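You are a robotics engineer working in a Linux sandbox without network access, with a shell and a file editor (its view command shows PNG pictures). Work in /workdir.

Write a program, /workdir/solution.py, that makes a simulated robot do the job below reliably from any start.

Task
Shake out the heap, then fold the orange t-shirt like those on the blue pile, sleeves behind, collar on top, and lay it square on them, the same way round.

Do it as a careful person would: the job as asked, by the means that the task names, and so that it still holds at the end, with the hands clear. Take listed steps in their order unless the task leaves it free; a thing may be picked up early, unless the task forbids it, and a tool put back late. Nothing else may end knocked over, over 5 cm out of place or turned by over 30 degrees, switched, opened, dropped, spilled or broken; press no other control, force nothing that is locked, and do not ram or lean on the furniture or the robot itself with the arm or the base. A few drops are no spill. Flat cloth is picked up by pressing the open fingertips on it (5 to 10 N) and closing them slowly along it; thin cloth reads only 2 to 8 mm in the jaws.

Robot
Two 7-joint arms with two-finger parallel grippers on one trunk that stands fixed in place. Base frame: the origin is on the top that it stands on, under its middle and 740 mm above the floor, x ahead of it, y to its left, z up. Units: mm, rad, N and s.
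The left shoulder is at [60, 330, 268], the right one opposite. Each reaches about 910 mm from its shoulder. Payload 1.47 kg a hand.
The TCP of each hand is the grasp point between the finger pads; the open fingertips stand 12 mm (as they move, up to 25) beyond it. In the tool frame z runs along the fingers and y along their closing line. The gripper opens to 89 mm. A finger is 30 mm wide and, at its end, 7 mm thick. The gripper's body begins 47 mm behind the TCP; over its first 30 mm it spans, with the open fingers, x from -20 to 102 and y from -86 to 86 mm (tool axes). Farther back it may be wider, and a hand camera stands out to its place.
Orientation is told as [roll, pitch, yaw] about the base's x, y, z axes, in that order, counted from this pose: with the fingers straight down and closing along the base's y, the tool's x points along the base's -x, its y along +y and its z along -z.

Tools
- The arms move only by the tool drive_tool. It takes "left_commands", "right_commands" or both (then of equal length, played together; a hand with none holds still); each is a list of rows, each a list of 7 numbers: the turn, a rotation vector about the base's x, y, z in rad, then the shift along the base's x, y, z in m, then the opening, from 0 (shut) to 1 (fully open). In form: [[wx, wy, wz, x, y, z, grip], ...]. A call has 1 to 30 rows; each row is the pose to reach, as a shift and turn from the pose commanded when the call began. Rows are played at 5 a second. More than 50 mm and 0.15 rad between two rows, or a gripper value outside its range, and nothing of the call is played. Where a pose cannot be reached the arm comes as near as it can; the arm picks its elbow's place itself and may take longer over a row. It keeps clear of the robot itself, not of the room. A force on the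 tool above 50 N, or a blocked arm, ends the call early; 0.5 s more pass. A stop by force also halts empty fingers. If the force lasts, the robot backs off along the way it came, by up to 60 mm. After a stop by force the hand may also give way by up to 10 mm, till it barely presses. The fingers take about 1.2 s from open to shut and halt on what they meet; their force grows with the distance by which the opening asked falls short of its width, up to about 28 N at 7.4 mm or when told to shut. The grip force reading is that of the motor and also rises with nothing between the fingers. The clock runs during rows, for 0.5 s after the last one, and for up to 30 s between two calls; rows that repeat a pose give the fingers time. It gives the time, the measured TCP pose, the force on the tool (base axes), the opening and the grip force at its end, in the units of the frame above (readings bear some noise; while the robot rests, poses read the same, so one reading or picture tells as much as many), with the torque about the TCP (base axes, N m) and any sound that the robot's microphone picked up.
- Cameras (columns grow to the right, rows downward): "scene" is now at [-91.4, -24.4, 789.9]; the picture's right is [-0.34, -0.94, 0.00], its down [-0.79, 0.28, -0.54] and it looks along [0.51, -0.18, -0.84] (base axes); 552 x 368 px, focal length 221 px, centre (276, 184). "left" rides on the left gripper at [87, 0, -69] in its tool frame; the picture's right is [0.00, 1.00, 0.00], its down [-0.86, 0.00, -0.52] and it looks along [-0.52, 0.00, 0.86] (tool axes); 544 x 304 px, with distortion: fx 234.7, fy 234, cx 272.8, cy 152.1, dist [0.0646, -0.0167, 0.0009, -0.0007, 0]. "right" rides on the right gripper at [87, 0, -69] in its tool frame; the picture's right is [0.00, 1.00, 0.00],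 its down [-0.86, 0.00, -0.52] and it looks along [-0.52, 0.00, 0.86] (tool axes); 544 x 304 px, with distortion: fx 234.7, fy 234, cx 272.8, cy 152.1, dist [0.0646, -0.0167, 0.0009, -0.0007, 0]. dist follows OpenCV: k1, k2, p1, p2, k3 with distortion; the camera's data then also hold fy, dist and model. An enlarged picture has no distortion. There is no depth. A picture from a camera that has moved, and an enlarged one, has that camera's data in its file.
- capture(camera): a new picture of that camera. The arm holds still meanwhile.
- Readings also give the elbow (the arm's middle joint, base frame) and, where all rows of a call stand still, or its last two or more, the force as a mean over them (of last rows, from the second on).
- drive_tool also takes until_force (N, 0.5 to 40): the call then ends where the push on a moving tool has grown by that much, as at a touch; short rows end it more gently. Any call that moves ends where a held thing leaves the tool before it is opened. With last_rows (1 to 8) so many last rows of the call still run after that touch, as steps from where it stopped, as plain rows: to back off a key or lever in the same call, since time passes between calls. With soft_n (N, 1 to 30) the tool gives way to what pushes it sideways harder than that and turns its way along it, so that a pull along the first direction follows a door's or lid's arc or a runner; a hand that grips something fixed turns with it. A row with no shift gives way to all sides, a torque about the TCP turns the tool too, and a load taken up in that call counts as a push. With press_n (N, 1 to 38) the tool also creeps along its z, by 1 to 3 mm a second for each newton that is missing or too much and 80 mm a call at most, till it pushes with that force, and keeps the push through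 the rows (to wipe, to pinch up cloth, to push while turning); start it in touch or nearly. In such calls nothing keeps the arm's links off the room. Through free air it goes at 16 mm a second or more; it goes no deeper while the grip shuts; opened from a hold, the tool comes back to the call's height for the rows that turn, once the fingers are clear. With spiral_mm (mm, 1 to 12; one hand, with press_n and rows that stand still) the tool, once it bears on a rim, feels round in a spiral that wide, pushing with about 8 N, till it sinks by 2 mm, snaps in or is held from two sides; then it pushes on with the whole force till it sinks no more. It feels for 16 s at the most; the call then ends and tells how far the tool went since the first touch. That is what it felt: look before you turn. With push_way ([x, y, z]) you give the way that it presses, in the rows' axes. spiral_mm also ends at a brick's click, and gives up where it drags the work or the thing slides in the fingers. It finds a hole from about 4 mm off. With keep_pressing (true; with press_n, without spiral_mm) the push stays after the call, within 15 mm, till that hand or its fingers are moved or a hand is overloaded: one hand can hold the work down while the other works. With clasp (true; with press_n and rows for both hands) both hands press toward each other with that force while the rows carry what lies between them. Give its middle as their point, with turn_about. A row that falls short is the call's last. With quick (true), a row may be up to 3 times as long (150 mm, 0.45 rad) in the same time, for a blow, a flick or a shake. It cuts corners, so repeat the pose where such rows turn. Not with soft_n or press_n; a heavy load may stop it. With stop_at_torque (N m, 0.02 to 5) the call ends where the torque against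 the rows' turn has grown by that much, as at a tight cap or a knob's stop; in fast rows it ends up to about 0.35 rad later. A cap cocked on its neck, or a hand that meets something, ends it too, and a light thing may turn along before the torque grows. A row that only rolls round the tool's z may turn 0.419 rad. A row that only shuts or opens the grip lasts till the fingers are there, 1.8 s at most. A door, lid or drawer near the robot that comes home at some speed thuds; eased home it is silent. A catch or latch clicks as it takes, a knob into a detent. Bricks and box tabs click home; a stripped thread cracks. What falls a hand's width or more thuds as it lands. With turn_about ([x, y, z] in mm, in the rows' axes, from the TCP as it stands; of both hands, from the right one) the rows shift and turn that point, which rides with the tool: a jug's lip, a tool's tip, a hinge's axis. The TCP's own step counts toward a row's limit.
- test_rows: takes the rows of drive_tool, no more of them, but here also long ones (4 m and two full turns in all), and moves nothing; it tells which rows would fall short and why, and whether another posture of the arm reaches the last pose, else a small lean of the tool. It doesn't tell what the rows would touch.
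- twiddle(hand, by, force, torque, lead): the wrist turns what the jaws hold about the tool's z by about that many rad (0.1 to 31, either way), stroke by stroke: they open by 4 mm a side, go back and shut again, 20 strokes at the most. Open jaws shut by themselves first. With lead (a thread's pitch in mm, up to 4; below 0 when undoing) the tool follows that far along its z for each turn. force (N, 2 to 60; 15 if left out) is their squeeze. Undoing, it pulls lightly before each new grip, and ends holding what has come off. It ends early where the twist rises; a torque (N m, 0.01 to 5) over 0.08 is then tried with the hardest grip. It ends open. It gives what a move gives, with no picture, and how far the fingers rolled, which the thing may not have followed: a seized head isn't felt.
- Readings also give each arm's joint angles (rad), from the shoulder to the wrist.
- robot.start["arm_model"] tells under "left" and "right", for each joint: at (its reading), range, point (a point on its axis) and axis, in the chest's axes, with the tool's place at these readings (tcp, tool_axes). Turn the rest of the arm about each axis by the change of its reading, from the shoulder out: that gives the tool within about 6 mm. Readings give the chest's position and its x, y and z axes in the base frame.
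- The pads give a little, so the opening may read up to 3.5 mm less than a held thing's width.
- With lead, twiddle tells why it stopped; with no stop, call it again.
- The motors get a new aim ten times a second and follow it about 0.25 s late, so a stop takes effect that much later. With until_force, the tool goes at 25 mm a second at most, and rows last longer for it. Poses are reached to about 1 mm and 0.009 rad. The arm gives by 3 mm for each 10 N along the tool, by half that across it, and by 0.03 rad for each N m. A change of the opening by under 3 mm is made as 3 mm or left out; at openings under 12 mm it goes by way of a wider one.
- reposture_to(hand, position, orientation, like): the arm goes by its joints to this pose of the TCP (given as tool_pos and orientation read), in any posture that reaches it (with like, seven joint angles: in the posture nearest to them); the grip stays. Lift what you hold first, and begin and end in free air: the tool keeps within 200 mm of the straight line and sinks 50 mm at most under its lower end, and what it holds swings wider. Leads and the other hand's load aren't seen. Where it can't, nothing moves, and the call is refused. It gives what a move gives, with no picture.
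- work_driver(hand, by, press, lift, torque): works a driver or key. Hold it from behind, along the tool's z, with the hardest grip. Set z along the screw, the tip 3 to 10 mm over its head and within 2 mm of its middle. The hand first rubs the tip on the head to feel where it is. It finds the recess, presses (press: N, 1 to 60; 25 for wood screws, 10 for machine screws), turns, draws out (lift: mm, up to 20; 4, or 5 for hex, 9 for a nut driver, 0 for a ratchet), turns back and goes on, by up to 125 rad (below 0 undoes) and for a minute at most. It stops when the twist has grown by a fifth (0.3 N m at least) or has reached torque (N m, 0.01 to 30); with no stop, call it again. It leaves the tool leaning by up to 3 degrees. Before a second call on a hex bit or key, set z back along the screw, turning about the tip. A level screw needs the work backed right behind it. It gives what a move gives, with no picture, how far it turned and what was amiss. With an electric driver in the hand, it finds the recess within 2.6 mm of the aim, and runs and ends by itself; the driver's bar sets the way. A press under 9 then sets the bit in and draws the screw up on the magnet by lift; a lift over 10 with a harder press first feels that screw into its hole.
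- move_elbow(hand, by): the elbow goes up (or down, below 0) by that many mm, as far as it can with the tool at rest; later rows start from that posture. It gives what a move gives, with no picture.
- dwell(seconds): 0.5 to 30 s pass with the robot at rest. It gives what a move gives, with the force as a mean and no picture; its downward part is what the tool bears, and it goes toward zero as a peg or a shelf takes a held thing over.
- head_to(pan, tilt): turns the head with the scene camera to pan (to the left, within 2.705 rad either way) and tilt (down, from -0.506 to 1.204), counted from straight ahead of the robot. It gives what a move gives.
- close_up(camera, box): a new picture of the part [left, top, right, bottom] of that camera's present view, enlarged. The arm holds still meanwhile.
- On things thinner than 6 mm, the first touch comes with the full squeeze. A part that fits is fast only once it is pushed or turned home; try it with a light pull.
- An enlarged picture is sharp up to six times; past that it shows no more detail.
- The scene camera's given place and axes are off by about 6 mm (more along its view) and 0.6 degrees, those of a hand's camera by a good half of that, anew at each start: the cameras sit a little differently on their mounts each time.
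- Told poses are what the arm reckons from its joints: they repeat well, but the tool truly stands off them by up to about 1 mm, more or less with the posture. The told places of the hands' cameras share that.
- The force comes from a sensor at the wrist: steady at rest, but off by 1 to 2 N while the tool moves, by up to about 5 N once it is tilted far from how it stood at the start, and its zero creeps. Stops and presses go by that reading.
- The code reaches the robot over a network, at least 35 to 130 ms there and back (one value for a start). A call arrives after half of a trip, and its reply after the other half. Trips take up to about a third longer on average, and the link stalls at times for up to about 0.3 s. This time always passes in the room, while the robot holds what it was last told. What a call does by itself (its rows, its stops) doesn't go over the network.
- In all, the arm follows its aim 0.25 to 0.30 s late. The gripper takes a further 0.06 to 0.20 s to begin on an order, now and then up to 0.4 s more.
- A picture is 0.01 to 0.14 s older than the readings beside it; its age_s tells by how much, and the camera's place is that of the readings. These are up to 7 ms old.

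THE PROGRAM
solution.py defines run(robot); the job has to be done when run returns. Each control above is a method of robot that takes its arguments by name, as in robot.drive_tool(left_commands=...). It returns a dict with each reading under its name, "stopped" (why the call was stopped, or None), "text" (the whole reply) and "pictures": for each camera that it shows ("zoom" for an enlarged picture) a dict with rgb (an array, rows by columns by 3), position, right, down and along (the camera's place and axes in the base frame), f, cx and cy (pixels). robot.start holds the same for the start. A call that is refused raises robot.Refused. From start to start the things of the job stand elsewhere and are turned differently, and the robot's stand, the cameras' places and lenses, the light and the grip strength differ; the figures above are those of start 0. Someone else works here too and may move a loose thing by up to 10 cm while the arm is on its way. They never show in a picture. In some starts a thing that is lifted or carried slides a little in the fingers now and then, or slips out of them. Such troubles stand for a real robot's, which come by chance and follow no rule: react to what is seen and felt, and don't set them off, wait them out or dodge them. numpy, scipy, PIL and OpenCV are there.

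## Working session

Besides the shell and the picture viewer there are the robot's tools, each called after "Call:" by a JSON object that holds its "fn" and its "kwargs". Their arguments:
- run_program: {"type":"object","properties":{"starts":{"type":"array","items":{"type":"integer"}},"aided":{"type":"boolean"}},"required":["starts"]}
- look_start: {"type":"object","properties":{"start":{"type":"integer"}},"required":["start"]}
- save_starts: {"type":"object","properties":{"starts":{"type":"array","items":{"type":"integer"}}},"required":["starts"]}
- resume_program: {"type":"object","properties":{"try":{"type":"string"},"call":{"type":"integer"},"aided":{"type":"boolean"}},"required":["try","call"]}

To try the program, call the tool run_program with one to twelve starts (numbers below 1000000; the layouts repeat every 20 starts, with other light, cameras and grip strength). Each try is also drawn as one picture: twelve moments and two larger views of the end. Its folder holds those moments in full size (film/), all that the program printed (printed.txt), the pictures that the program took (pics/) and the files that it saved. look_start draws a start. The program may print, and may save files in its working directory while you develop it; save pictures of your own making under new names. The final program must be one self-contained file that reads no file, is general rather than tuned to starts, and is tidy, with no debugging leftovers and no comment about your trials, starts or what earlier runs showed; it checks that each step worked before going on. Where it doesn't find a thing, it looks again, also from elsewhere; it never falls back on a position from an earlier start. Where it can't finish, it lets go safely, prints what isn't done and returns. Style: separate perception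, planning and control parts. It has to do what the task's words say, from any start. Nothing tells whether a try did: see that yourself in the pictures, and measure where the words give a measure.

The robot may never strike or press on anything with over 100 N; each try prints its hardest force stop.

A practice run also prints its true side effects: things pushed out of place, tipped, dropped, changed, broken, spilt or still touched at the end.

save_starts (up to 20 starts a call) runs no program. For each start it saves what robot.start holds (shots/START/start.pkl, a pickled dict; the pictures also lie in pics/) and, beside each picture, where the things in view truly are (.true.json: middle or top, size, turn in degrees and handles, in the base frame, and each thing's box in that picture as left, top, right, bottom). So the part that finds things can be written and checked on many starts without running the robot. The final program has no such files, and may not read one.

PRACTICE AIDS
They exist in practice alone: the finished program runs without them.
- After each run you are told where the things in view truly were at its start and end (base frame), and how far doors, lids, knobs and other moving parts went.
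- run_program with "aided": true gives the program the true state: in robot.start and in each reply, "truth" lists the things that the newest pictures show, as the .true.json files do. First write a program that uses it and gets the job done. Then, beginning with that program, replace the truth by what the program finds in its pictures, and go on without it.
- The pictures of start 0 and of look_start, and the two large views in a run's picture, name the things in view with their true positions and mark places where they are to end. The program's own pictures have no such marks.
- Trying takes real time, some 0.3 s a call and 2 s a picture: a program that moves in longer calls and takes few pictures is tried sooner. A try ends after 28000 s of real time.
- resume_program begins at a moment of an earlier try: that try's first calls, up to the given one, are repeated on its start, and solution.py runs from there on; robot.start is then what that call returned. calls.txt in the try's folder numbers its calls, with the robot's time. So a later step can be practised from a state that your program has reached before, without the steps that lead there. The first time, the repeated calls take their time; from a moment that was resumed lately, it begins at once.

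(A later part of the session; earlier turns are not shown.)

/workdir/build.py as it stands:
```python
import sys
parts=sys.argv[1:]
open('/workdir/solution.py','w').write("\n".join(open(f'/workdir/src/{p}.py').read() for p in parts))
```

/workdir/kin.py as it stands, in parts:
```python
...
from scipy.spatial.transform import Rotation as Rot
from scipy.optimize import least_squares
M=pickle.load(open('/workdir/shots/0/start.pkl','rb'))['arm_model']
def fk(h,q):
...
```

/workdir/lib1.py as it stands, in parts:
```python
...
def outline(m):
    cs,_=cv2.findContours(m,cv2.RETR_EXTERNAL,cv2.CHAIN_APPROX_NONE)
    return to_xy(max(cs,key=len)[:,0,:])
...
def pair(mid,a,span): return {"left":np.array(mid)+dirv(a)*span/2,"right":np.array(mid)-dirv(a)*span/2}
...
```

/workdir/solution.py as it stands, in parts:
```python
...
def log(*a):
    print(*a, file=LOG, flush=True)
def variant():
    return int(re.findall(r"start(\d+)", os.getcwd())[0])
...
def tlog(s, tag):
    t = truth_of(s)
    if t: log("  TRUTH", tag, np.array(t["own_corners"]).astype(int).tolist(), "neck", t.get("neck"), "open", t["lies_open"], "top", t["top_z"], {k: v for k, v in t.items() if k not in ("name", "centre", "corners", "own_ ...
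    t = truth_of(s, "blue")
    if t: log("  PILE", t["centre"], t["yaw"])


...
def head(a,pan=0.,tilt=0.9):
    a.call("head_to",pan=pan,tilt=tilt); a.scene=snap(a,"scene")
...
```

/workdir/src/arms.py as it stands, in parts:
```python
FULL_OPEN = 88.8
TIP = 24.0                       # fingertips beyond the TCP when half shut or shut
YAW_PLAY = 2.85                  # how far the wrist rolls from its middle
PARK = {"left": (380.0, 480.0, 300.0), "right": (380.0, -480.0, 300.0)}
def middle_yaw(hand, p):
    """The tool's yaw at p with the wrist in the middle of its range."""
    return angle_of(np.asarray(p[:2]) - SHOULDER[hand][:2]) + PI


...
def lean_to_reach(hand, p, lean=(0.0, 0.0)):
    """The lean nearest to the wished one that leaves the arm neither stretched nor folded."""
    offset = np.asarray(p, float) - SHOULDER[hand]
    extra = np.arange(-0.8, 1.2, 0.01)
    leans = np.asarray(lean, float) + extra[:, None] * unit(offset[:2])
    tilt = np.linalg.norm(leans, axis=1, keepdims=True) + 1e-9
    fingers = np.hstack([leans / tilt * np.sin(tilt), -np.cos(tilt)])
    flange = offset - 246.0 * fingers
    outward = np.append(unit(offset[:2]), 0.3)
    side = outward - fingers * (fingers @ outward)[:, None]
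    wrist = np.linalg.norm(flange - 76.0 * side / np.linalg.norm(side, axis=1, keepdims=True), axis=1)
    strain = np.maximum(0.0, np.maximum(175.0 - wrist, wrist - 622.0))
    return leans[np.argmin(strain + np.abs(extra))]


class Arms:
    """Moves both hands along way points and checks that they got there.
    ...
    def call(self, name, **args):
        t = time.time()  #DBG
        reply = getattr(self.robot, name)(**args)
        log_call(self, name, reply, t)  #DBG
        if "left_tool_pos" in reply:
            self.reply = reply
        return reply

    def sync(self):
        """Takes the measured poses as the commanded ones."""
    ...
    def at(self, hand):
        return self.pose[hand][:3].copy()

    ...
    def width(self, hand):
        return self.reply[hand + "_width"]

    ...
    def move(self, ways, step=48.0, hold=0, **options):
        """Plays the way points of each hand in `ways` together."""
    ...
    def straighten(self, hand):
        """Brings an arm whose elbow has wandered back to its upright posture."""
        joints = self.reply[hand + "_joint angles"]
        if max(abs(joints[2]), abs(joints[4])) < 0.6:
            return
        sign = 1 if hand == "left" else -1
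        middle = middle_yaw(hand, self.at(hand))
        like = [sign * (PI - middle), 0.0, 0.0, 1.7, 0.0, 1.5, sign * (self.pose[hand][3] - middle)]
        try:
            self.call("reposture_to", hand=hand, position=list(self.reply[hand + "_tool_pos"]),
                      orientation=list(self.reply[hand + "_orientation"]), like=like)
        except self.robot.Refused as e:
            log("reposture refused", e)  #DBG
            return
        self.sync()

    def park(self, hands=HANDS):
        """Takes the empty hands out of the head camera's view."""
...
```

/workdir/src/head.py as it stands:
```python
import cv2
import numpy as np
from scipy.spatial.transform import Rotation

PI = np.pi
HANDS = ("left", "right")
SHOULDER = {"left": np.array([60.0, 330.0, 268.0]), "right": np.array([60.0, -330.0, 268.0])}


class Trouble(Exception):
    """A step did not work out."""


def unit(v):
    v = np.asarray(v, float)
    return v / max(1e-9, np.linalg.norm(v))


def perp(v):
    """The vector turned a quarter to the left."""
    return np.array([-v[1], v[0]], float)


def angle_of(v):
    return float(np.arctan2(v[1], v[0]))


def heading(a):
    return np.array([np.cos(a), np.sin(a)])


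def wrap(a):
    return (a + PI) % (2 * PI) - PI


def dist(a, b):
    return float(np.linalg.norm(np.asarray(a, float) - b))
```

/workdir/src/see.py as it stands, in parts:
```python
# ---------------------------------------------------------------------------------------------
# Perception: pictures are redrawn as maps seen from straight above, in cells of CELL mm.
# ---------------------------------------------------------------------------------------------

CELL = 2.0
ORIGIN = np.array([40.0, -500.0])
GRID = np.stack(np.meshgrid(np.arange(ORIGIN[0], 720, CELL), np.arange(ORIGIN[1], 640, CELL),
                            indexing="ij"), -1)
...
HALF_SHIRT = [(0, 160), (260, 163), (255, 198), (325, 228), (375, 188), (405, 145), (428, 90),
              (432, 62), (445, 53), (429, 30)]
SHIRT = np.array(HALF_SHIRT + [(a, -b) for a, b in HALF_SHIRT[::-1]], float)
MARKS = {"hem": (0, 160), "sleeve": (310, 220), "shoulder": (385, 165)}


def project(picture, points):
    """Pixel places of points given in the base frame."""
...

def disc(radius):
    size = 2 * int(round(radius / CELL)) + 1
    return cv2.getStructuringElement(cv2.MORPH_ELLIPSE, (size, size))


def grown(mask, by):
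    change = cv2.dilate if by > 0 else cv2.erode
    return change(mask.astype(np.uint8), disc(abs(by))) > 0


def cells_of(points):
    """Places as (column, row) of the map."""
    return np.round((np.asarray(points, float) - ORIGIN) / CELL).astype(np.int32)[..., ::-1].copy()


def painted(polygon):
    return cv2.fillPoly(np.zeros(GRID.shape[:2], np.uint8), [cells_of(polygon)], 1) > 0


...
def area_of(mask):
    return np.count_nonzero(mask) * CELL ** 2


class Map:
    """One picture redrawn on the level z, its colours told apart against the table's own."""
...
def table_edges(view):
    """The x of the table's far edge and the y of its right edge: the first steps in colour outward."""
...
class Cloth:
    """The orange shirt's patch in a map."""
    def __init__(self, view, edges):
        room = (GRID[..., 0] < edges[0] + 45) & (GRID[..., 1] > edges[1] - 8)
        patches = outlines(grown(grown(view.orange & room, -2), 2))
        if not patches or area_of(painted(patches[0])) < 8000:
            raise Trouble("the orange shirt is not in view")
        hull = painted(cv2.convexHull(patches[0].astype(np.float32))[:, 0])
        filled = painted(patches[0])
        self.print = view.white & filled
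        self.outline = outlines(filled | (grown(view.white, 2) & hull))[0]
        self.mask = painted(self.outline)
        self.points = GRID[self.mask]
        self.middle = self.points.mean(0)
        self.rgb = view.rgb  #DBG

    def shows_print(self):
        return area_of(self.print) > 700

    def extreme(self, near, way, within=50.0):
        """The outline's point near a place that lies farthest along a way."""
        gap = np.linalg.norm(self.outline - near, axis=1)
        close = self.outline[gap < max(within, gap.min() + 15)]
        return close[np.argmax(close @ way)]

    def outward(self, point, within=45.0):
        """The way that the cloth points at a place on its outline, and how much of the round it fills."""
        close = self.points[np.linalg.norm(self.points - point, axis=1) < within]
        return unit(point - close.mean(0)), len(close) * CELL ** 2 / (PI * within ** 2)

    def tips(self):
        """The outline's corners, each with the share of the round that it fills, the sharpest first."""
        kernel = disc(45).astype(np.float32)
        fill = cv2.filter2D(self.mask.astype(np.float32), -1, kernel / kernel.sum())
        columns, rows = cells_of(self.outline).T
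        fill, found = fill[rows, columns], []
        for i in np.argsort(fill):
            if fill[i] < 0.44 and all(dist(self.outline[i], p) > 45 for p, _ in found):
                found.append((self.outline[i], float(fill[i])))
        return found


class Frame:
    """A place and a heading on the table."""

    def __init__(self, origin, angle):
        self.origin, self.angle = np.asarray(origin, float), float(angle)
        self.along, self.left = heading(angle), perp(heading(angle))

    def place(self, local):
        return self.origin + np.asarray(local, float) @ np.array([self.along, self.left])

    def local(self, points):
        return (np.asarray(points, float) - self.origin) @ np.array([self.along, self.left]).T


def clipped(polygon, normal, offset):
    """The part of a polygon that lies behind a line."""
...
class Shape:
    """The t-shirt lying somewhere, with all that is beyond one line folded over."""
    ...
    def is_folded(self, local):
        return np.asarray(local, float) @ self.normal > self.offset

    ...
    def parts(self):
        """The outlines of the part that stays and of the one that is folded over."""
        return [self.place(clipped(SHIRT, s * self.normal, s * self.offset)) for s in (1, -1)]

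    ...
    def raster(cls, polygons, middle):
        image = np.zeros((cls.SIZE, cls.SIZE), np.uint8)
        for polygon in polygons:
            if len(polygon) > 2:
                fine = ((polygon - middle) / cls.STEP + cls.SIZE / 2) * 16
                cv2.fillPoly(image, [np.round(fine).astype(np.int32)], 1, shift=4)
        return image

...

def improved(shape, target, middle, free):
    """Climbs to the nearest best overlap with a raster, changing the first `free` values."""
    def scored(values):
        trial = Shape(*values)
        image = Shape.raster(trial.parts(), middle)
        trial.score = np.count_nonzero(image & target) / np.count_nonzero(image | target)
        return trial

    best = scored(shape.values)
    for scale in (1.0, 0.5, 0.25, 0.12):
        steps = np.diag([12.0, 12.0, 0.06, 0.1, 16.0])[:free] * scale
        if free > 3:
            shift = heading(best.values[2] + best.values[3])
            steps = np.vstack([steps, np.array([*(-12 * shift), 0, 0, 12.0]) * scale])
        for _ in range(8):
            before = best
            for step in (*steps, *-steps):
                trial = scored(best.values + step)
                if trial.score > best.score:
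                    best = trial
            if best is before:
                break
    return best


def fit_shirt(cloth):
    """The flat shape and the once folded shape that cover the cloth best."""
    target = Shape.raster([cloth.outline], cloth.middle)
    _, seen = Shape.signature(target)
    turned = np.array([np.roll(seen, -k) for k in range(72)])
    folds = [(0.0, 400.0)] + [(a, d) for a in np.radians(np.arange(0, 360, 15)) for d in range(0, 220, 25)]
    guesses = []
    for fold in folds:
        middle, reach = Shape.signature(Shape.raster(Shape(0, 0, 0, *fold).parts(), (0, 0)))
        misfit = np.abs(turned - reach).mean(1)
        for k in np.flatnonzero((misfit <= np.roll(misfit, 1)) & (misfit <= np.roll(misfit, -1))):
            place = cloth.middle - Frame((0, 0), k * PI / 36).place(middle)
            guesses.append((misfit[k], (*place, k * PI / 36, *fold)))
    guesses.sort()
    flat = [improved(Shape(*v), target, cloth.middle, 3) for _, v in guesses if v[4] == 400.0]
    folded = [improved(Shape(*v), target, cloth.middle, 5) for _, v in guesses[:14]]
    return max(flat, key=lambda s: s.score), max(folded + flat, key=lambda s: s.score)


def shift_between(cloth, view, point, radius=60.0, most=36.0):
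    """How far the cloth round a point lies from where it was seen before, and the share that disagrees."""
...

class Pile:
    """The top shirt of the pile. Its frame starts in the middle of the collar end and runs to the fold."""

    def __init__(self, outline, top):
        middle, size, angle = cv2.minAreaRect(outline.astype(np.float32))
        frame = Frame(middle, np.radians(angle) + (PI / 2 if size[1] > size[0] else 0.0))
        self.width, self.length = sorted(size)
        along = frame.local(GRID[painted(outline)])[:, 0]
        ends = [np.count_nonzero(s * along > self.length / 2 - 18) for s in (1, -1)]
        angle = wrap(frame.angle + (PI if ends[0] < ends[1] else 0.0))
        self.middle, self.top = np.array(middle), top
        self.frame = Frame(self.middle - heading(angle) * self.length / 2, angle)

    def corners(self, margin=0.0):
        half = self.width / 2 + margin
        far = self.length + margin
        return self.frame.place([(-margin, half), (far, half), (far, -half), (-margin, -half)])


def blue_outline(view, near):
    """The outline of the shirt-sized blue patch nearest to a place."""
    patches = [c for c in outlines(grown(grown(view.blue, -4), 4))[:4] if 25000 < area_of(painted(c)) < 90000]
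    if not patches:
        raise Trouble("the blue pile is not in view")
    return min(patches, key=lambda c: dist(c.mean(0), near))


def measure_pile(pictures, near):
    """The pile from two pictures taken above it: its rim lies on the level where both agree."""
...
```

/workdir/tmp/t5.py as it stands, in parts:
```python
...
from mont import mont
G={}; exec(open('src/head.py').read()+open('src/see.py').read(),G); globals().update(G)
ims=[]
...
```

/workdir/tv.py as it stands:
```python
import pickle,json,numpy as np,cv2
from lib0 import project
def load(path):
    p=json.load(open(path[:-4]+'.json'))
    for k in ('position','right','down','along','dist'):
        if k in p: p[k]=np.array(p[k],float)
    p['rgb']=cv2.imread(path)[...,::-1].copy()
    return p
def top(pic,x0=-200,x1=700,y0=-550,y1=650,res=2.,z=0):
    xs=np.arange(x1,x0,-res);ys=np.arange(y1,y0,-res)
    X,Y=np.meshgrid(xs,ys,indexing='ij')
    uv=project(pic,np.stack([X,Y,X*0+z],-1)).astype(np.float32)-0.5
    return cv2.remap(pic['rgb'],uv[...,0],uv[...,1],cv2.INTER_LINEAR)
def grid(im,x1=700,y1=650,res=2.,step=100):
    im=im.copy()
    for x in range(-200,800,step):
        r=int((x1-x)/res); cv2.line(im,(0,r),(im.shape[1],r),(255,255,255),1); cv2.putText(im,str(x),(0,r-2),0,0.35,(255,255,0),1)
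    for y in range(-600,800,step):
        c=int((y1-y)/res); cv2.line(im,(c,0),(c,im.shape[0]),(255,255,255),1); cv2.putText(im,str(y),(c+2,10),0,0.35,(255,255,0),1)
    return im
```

View /workdir/tmp/m.png

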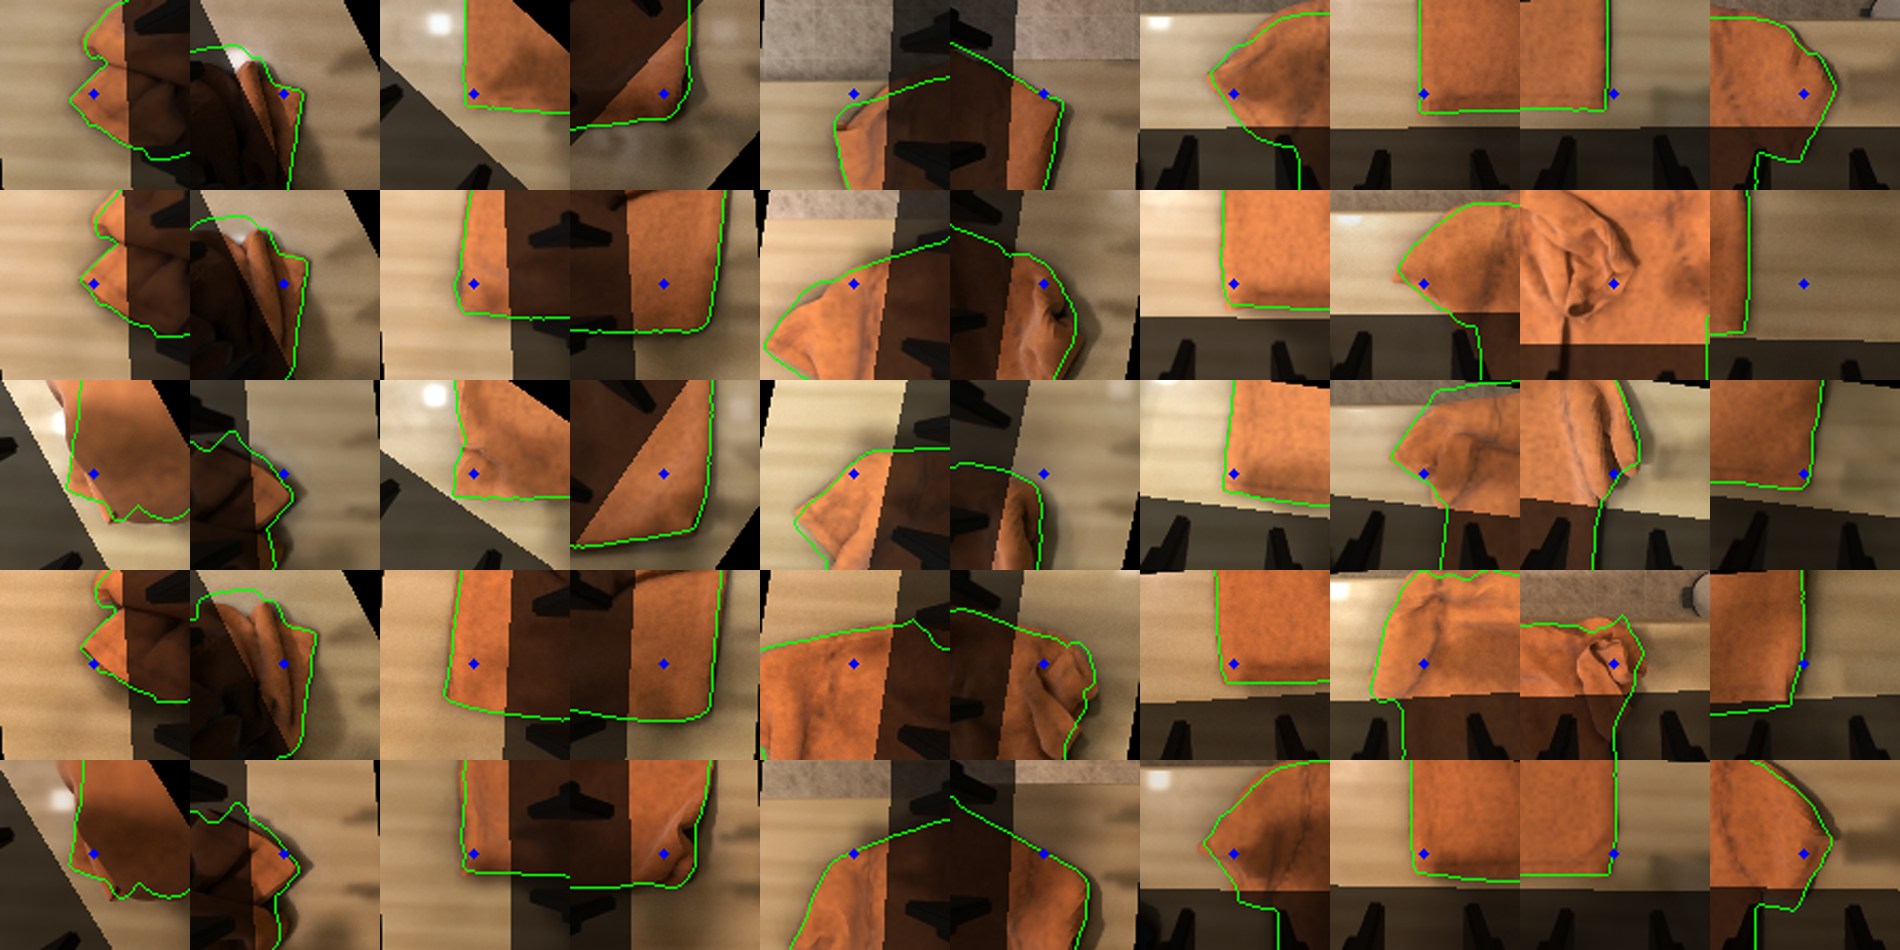

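View /workdir/tmp/m2.png

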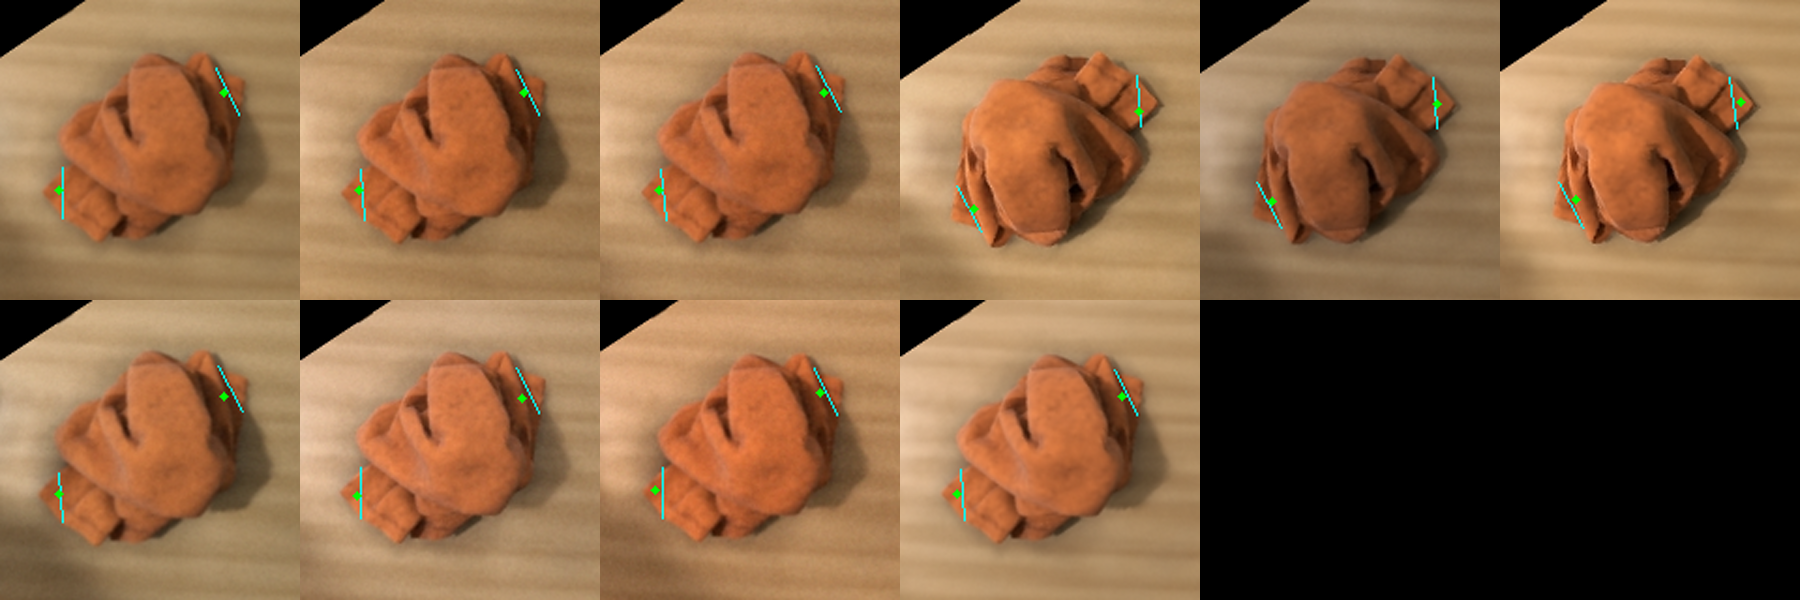

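```bash
cd /workdir && python3 - <<'E'
s=open('src/head.py').read()
s=s.replace("from scipy.spatial.transform","from scipy.optimize import least_squares\nfrom scipy.spatial.transform")
open('src/head.py','w').write(s)

s=open('src/arms.py').read()
s=s.replace('''    wrist = np.linalg.norm(flange - 76.0 * side / np.linalg.norm(side, axis=1, keepdims=True), axis=1)
    strain = np.maximum(0.0, np.maximum(175.0 - wrist, wrist - 622.0))
''','''    wrist = flange - 76.0 * side / np.linalg.norm(side, axis=1, keepdims=True)
    reach = np.linalg.norm(wrist, axis=1)
    bend = np.arccos(np.clip((UPPER_ARM ** 2 + reach ** 2 - FOREARM ** 2) / (2 * UPPER_ARM * reach), -1, 1))
    elbow = UPPER_ARM * np.cos(np.arctan2(wrist[:, 2], wrist[:, :2] @ outward[:2]) + bend)
    strain = np.maximum(0.0, np.maximum(160.0 - reach, reach - 622.0)) + np.maximum(0.0, -135.0 - elbow)
''').replace('''leaves the arm neither stretched nor folded."""''','''leaves the arm neither stretched nor folded back."""''')
s=s.replace('''YAW_PLAY =''','''UPPER_ARM, FOREARM = 297.7, 351.2
YAW_PLAY =''')
s=s.replace('''        except self.robot.Refused as e:
            log("reposture refused", e)  #DBG
''','''        except self.robot.Refused:
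            log("reposture refused")  #DBG
''')
s='''# ---------------------------------------------------------------------------------------------
# Control
# ---------------------------------------------------------------------------------------------

'''+s
open('src/arms.py','w').write(s)

s=open('src/see.py').read()
s=s.replace('''MARKS = {"hem": (0, 160), "sleeve": (310, 220), "shoulder": (385, 165)}
''','''SHIRT_LENGTH, HALF_BODY = SHIRT[:, 0].max(), HALF_SHIRT[0][1]
''')
s=s.replace('''def disc(radius):''','''def corrected(picture, error):
    """The picture with its camera shifted and turned by the six numbers of its mount's error."""
    turn = Rotation.from_rotvec(error[3:])
    axes = {name: turn.apply(picture[name]) for name in ("right", "down", "along")}
    return dict(picture, position=picture["position"] + error[:3], **axes)


def camera_error(picture, pixels, places):
    """The likeliest error of a camera's mount, given where it showed some known places."""
    spread = np.array([6.0, 6.0, 10.0, 0.012, 0.012, 0.012])

    def misfit(values):
        off = project(corrected(picture, values * spread), places) - pixels
        return np.append(off.ravel() * 250.0 / picture["f"], values)

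    return least_squares(misfit, np.zeros(6), loss="soft_l1", f_scale=2.0).x * spread


def disc(radius):''')
a=s.index('    def outward(self'); b=s.index('class Frame:')
s=s[:a]+'''    def outward(self, point, within=45.0):
        """The way that the cloth points at a place on its outline."""
        return unit(point - self.points[np.linalg.norm(self.points - point, axis=1) < within].mean(0))

    def end(self, frame, across, way=1):
        """The outline's point farthest along a frame (or back along it), that far to the left."""
        local = frame.local(self.outline)
        gap = np.abs(local[:, 1] - across)
        return self.outline[np.argmax(way * local[:, 0] - 20 * np.maximum(gap - 4, 0))]

    def side(self, frame, sign, first, last):
        """The straight line along the left or right edge between two stations of a frame."""
        along, across = frame.local(self.outline).T
        on_side = (along > first) & (along < last) & (sign * across > 0)
        if np.count_nonzero(on_side) < 20:
            raise Trouble("the shirt's side is not where it should be")
        slope, offset = np.polyfit(along[on_side], across[on_side], 1)
        return Frame(frame.place((0, offset)), frame.angle + np.arctan(slope))


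'''+s[b:]
s=s.replace('''        self.middle = self.points.mean(0)
''','''        self.middle = self.points.mean(0)
        self.whole = not (grown(self.mask, 4) & ~view.seen).any()
''')
s=s.replace('''def improved(shape, target, middle, free):
    """Climbs to the nearest best overlap with a raster, changing the first `free` values."""
    def scored(values):
        trial = Shape(*values)
        image = Shape.raster(trial.parts(), middle)
''','''def improved(shape, target, middle, free):
    """Climbs to the nearest best overlap with a raster, changing the first `free` values."""
    def scored(values):
        trial = Shape(*values)
        image = Shape.raster(trial.parts(), middle)[:, :target.shape[1]]
''')
s=s.replace('''def fit_shirt(cloth):
    """The flat shape and the once folded shape that cover the cloth best."""''','''def fit_shirt(cloth, far_edge):
    """The flat shape and the once folded shape that cover the cloth best, up to the table's edge."""''')
s=s.replace('''    guesses.sort()
''','''    guesses.sort()
    target = target[:, :int(max(far_edge - cloth.middle[0], 0) / Shape.STEP + Shape.SIZE / 2)]
''')
a=s.index('class Pile:'); b=s.index('def blue_outline')
s=s[:a]+'''class Box:
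    """The smallest rectangle round an outline. Its frame is in its middle and heads nearest to an angle."""

    def __init__(self, outline, near):
        middle, size, degrees = cv2.minAreaRect(outline.astype(np.float32))
        quarters = round(wrap(near - np.radians(degrees)) / (PI / 2))
        self.frame = Frame(middle, wrap(np.radians(degrees) + quarters * PI / 2))
        self.length, self.width = size[::-1] if quarters % 2 else size
        self.fill = cv2.contourArea(outline.astype(np.float32)) / (self.length * self.width)

    def corners(self, margin=0.0):
        half = np.array([self.length, self.width]) / 2 + margin
        return self.frame.place(half * [(-1, 1), (1, 1), (1, -1), (-1, -1)])


class Pile(Box):
    """The top shirt of the pile. Its frame heads from the collar, where it is less square, to the fold."""

    def __init__(self, outline, top):
        box = Box(outline, 0.0)
        frame = Frame(box.frame.origin, box.frame.angle + (PI / 2 if box.width > box.length else 0.0))
        along = frame.local(GRID[painted(outline)])[:, 0]
        ends = [np.count_nonzero(s * along > max(box.length, box.width) / 2 - 18) for s in (1, -1)]
        super().__init__(outline, frame.angle + (PI if ends[0] < ends[1] else 0.0))
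        self.top = top


'''+s[b:]
open('src/see.py','w').write(s)
E
cat > src/plan.py <<'E'
# ---------------------------------------------------------------------------------------------
# Planning: where to pinch, and where to take what is pinched.
# ---------------------------------------------------------------------------------------------

class Grip:
    """A pinch at a place, with the jaws closing along a way from an opening."""

    def __init__(self, place, closing, opening):
        self.place, self.closing, self.opening = np.asarray(place, float), closing, opening

    def drag(self):
        """How far from the place the cloth lies that the closing fingers bring there."""
        return self.opening / 2 + 2


def uncrossed(grips):
    """Whether the left hand can take the first grip while the right hand takes the second."""
    return unit(grips[0].place - grips[1].place)[1] > -0.25


def left_first(grips):
    return sorted(grips, key=lambda g: 0.3 * g.place[0] - g.place[1])


def tip_grips(cloth, far_edge):
    """The two ends of a heap that lie farthest apart."""
    rim = cloth.outline[cloth.outline[:, 0] < far_edge + 10]
    gaps = np.linalg.norm(rim[:, None] - rim, axis=2)
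    tips = [rim[i] for i in np.unravel_index(np.argmax(gaps), gaps.shape)]
    return left_first([Grip(p - 20 * cloth.outward(p), perp(cloth.outward(p)), 55) for p in tips])


def hem_corner(cloth, frame, sign):
    return cloth.extreme(frame.place((0, sign * HALF_BODY)), sign * frame.left - frame.along, 80)


def hem_grips(cloth, frame):
    corners = [hem_corner(cloth, frame, sign) for sign in (1, -1)]
    left = unit(corners[0] - corners[1])
    along = -perp(left)
    return left_first([Grip(c - 18 * sign * left + 12 * along, along, 42) for c, sign in zip(corners, (1, -1))])


def shoulder_grip(cloth, frame, sign):
    along, across = frame.local(cloth.outline).T
    widest = np.max(sign * across[along > along.max() - 190])
    return Grip(cloth.end(frame, sign * min(180, widest - 22)) - 10 * frame.along, frame.along, 44)


def side_grips(cloth, frame):
    """Shoulder and hem of the side that the arms reach with more room."""
    pairs = []
    for sign in (1, -1):
        top = cloth.end(frame, sign * 160) - 18 * frame.along - 8 * sign * frame.left
        hem = hem_corner(cloth, frame, sign) + 18 * frame.along - 12 * sign * frame.left
        pairs.append([Grip(top, frame.left, 44), Grip(hem, frame.left, 42)])
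    return max(pairs, key=lambda pair: min(dist(g.place, SHOULDER[h][:2]) for g, h in zip(pair, HANDS)))


def next_hold(cloth, shape, last, far_edge):
    """The name and the grips of the hold that brings the shirt nearer to lying flat, face down."""
    if shape.score < 0.84:
        return "tips", tip_grips(cloth, far_edge)
    hem_free = not shape.is_folded([(30, 140), (30, -140)]).any()
    top_free = not shape.is_folded([(350, 150), (350, -150)]).any()
    if hem_free and (last == "shoulders again" or last not in ("hem", "side") and not top_free):
        return "hem", hem_grips(cloth, shape.frame)
    name = "shoulders again" if last == "shoulders" else "shoulders"
    grips = [shoulder_grip(cloth, shape.frame, sign) for sign in (1, -1)]
    if cloth.shows_print():
        grips.reverse()
    if uncrossed(grips):
        return name, grips
    sideways = side_grips(cloth, shape.frame)
    return ("side", sideways) if uncrossed(sideways) else (name, grips[::-1])


def free_lane(pile, outline, hem_x, margin):
    """The y nearest to the robot's middle at which an outline lies clear of the pile."""
    taken = painted(pile.corners(margin))
    lanes = np.arange(-20.0, -221.0, -10.0)
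    return next((y for y in lanes if not (painted(outline + (hem_x, y)) & taken).any()), lanes[-1])


def lay_path(hold, lane, far_edge):
    """Where the middle between the hands goes to lay the hanging shirt out: x, y and z."""
    if hold == "tips":
        return [(200, lane, 430), (290, lane, 370), (far_edge - 40, lane, 75)]
    if hold == "hem":
        near = 205 if lane > -70 else 270
        return [(far_edge + 25, lane, 470), (far_edge - 50, lane, 400), (near, lane, near - 150)]
    if hold == "side":
        lane = min(-80, lane - 30)
    end = far_edge - 52
    return [(end - 370, lane, 425), (end - 325, lane, 385), (end - 40, lane, 70), (end, lane, 32)]


def lies_ready(cloth, flat, lane, far_edge):
    """Whether the shirt lies flat and face down, its collar ahead, where both hands can fold it."""
    hem_x, y = flat.frame.origin
    return (flat.score > 0.92 and not cloth.shows_print() and abs(wrap(flat.frame.angle)) < 0.2
            and 120 < hem_x < far_edge - 385 and abs(y - lane) < 60)


def side_fold(cloth, frame, sign, half_width):
    """The grips for folding one side in, the way that it goes, and each hand's distance from the fold."""
    seam = cloth.side(frame, sign, 30, 220)
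    out = sign * seam.left
    inset = P["inset"]  #DBG
    sleeve = cloth.extreme(frame.place((320, sign * 230)), out, 90)
    grips = [Grip(sleeve - (inset + 4) * out - 6 * seam.along, out, 40),
             Grip(hem_corner(cloth, frame, sign) - inset * out + 18 * seam.along, out, 40)][::sign]
    radii = [HALF_BODY + (g.place - seam.origin) @ out - g.drag() - half_width + 3 for g in grips]
    return grips, -out, radii


def end_grips(cloth, box, way, inset, opening):
    """The two corners at the far (way 1) or near (way -1) end of a folded shirt."""
    frame = box.frame
    sides = [cloth.side(frame, sign, *sorted(way * (box.length / 2 - np.array([35.0, 130.0])))) for sign in (1, -1)]
    across = [frame.local(s.place((way * box.length / 2, 0)))[1] for s in sides]
    half = max((across[0] - across[1]) / 2 - 14, 78)
    return [Grip(cloth.end(frame, np.mean(across) + sign * half, way) - way * inset * frame.along,
                 frame.along, opening) for sign in (1, -1)]


def arc(radius, short=0.0):
    """Shifts onward and up that turn a flap over its fold, ending an angle short of flat."""
    turns = np.linspace(0, PI - short, 9)[1:]
    share = turns / turns[-1]
    return list(zip(radius * (1 - np.cos(turns)), radius * np.sin(turns) * (0.75 + 0.25 * share ** 4) + 8 * share))


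def yaws_for(grips, line):
    """Each hand's yaw: its wrist has room to turn the grips to a line, and the cameras don't meet."""
    span = grips[0].place - grips[1].place
    turn = wrap(line - angle_of(span))
    options = []
    for hand, grip, sign in zip(HANDS, grips, (1, -1)):
        middle = middle_yaw(hand, grip.place)
        later = middle_yaw(hand, (350, -50 + sign * np.linalg.norm(span) / 2)) if turn else middle
        yaws = [middle + wrap(angle_of(s * grip.closing) - PI / 2 - middle) for s in (1, -1)]
        options.append([(yaw, max(abs(yaw - middle), abs(yaw + turn - later) - 0.3),
                         max(0.0, sign * heading(yaw) @ unit(span))) for yaw in yaws])

    def cost(pair):
        room = np.linalg.norm(span) - 135 - 58 * (pair[0][2] + pair[1][2])
        return pair[0][1] + pair[1][1] + max(0.0, -room)

    return [option[0] for option in min(((a, b) for a in options[0] for b in options[1]), key=cost)]

E
cat > src/skills.py <<'E'

class Eyes:
    """Takes the pictures, and learns the head camera's error from what the hands' cameras see."""

    AREA = [(x, y, 0) for x in (120, 610) for y in (-440, 250)]

    def __init__(self, arms):
        self.arms = arms
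        self.error, self.pixels, self.places = np.zeros(6), [], []
        arms.park()
        arms.call("head_to", pan=0.0, tilt=0.9)
        self.scene = self.picture("scene")
        self.bare = self.enlarged(self.AREA)
        self.edges = table_edges(Map(self.bare, 0))

    def picture(self, camera):
        return self.arms.call("capture", camera=camera)["pictures"][camera]

    def enlarged(self, places):
        pixels = np.clip(project(self.scene, places), 0, self.scene["rgb"].shape[1::-1])
        box = [int(v) for v in (*pixels.min(0), *pixels.max(0))]
        return corrected(self.arms.call("close_up", camera="scene", box=box)["pictures"]["zoom"], self.error)

    def from_above(self, hand, place, height, tilt=0.37, yaw=None):
        """A picture from a hand's camera held over a place."""
        if yaw is None:
            middle = middle_yaw(hand, place)
            yaw = middle + PI / 2 * (1 if self.arms.yaw(hand) > middle else -1)
        side = -heading(yaw)
        tcp = place - side * (87 * np.cos(tilt) - 69 * np.sin(tilt))
        z = height - 87 * np.sin(tilt) - 69 * np.cos(tilt)
        self.arms.move({hand: dict(p=(*tcp, z), yaw=yaw, lean=side * tilt, w=FULL_OPEN)},
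                       step=110, hold=2, quick=True)
        return self.picture(hand)

    def cloth(self):
        """The shirt as the head sees it, with the arms out of the way."""
        self.arms.park()
        cloth = Cloth(Map(self.enlarged(self.AREA), 5), self.edges)
        cloth.by_head = True
        return cloth

    def heap(self, cloth):
        """The shirt from straight above, where its height hides nothing, if one picture takes it in."""
        hand = "left" if cloth.middle[1] > 50 else "right"
        close = Cloth(Map(self.from_above(hand, cloth.middle - (20, 0), 430), 8, 190), self.edges)
        close.by_head = False
        return close if close.whole else cloth

    def pile_place(self):
        """The middle of the pile's patch as the head sees it."""
        view = Map(corrected(self.picture("scene"), self.error), 30)
        return GRID[painted(blue_outline(view, (400, 0)))].mean(0)

    def pile(self):
        place = self.pile_place()
        yaw = middle_yaw("left", place)
        pictures = [self.from_above("left", place, 340, 0.37, yaw),
                    self.from_above("left", place - 90 * heading(yaw), 340, 0.1, yaw)]
        pile = measure_pile(pictures, place)
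        log("  pile", pile.frame.origin.round(), round(np.degrees(pile.frame.angle) + 90), round(pile.width), round(pile.length), round(pile.top))  #DBG
        return pile

    def check(self, cloth, grips, most_wrong):
        """Where the grips truly lie, as seen by the hands that hover over them."""
        places = []
        for hand, grip in zip(HANDS, grips):
            shift, wrong = shift_between(cloth, Map(self.picture(hand), 4, 165), grip.place)
            log("  shift", hand, shift, round(wrong, 3))  #DBG
            if wrong > most_wrong or np.abs(shift).max() > 32:
                raise Trouble("the shirt no longer lies where it was seen")
            places.append(grip.place + shift)
        if cloth.by_head:
            self.pixels += [project(corrected(self.scene, self.error), (*g.place, 5)) for g in grips]
            self.places += [(*place, 5) for place in places]
        return places

    def learn(self):
        if self.places:
            before = corrected(self.bare, -self.error)
            self.error = camera_error(self.scene, np.array(self.pixels), np.array(self.places))
            self.bare = corrected(before, self.error)
            self.edges = table_edges(Map(self.bare, 0))
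            log("  edges", self.edges, self.error.round(3))  #DBG


class Hands:
    """What the two hands do with cloth."""

    HOVER = 130.0

    def __init__(self, arms, eyes):
        self.arms, self.eyes = arms, eyes

    def both(self, way, **options):
        self.arms.move({hand: way for hand in HANDS}, **options)

    def holds(self, hand):
        return self.arms.pose[hand][6] < 1 and self.arms.width(hand) > 0.8

    def line(self):
        """The middle between the hands, the angle from the right one to the left one, and their distance."""
        left, right = (self.arms.at(hand) for hand in HANDS)
        return (left + right) / 2, angle_of(left - right), dist(left[:2], right[:2])

    def hover(self, grips, line=None):
        yaws = yaws_for(grips, angle_of(grips[0].place - grips[1].place) if line is None else line)
        self.arms.move({hand: [dict(p=(*g.place, 210), yaw=yaw, lean=(0, 0), w=g.opening), dict(z=self.HOVER)]
                        for hand, g, yaw in zip(HANDS, grips, yaws)}, step=110, hold=2, quick=True)

    def pinch(self, cloth, grips, line=None, level=0.0, most_wrong=0.15):
        """Presses both open hands on the cloth and closes them along it."""
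        self.hover(grips, line)
        places = self.eyes.check(cloth, grips, most_wrong)
        self.eyes.learn()
        self.arms.move({hand: [dict(p=(*place, level + 70)), dict(z=level + TIP + 16), dict(z=level + TIP + 6)]
                        for hand, place in zip(HANDS, places)}, step=60)
        self.both([dict(n=3), dict(w=0, n=4)], press_n=7)
        self.check_hold()

    def check_hold(self):
        if not all(self.holds(hand) for hand in HANDS):
            raise Trouble("a hand holds no cloth")

    def carry(self, middles, angle=None, span=None, **options):
        """Takes the middle between the hands along a path; they turn and part on the way to its last point."""
        start, first_angle, first_span = self.line()
        turn = 0.0 if angle is None else wrap(angle - first_angle)
        span = first_span if span is None else span
        middles = np.array(middles, float)
        if abs(turn) > 0.3:
            last = middles[-2] if len(middles) > 1 else start
            count = int(np.ceil(abs(turn) / 0.3))
            shares = np.append(np.zeros(len(middles) - 1), np.arange(1, count + 1) / count)
            middles = np.vstack([middles[:-1], np.linspace(last, middles[-1], count + 1)[1:]])
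        else:
            shares = np.append(np.zeros(len(middles) - 1), 1.0)
        ways = {hand: [] for hand in HANDS}
        for middle, share in zip(middles, shares):
            half = heading(first_angle + share * turn) * (first_span + share * (span - first_span)) / 2
            for hand, sign in zip(HANDS, (1, -1)):
                ways[hand].append(dict(p=(*(middle[:2] + sign * half), middle[2]),
                                       yaw=self.arms.yaw(hand) + share * turn))
        self.arms.move(ways, **options)
        self.check_hold()

    def shake(self, by, times=2):
        by = np.array(by, float)
        self.both([dict(by=-by), dict(by=by)] * times, step=149, quick=True)
        self.check_hold()

    def stretch(self, most):
        """Parts the hands until the cloth between them is taut, and eases it again."""
        middle = self.line()[0]
        self.carry([middle], span=most, until_force=3)
        self.carry([middle], span=self.line()[2] - 7)

    def release(self, onward, opening=36.0, hands=HANDS):
        """Opens so that the finger on the cloth's side stays where it is, and rises."""
        shift = np.append(np.asarray(onward, float) * opening / 2, 0.0)
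        self.arms.move({hand: [dict(w=opening, by=shift, n=3), dict(n=1), dict(by=(0, 0, 100))] for hand in hands})

    def turn_over(self, way, radii, short):
        self.arms.move({hand: [dict(p=self.arms.at(hand) + (*(onward * way), up)) for onward, up in arc(radius, short)]
                        for hand, radius in zip(HANDS, radii)})
        self.check_hold()
        self.release(way)

    def slide(self, grips, by):
        """Presses the cloth and draws it along the table."""
        self.hover(grips)
        self.both([dict(z=70), dict(z=TIP + 16), dict(z=TIP + 6)], step=60)
        self.both([dict(n=3), dict(by=(*by, 0))], step=20, press_n=4)
        self.both([dict(by=(0, 0, 100))])

    def let_go(self, lane):
        """Lays whatever is still held on the free part of the table, and lifts the hands clear."""
        self.arms.sync()
        holding = [hand for hand in HANDS if self.holds(hand)]
        low = [hand for hand in holding if self.arms.at(hand)[2] < 60]
        free = [hand for hand in HANDS if hand not in holding or len(low) == len(holding)]
        if free:
            self.arms.move({hand: [dict(w=45), dict(z=max(self.arms.at(hand)[2], 170))] for hand in free})
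            self.arms.park(free)
        if len(free) == 1:
            self.arms.move({holding[0]: [dict(z=450), dict(p=(270, lane, 450)), dict(p=(490, lane, 70))]})
        elif not free:
            self.carry([(*self.line()[0][:2], 450), (270, lane, 450)], PI / 2)
            self.carry([(490, lane, 70)])
        if len(free) < 2:
            self.release((1, 0), 45, holding)

E
cat > src/job.py <<'E'

class Job:
    """The steps of the task. Each begins with a fresh look at the shirt."""

    def __init__(self, robot):
        self.arms = Arms(robot)
        self.eyes = Eyes(self.arms)
        self.hands = Hands(self.arms, self.eyes)
        self.pile = self.eyes.pile()
        self.last_hold = None
        self.step = self.spread

    @property
    def far_edge(self):
        return self.eyes.edges[0]

    def lane(self, outline=SHIRT, margin=25.0):
        return free_lane(self.pile, outline, self.far_edge - 430, margin)

    def start_over(self, reason):
        self.step, self.last_hold = self.spread, None
        raise Trouble(reason)

    def spread(self, cloth):
        """Lifts the shirt by two places, shakes it and lays it out, until it lies flat and face down."""
        flat, folded = fit_shirt(cloth, self.far_edge)
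        show(self, cloth, "spread", [flat, folded])  #DBG
        if self.last_hold and lies_ready(cloth, flat, self.lane(), self.far_edge):
            self.step = self.fold_left
            return self.step(cloth)
        if folded.score < 0.84:
            cloth = self.eyes.heap(cloth)
        hold, grips = next_hold(cloth, folded, self.last_hold, self.far_edge)
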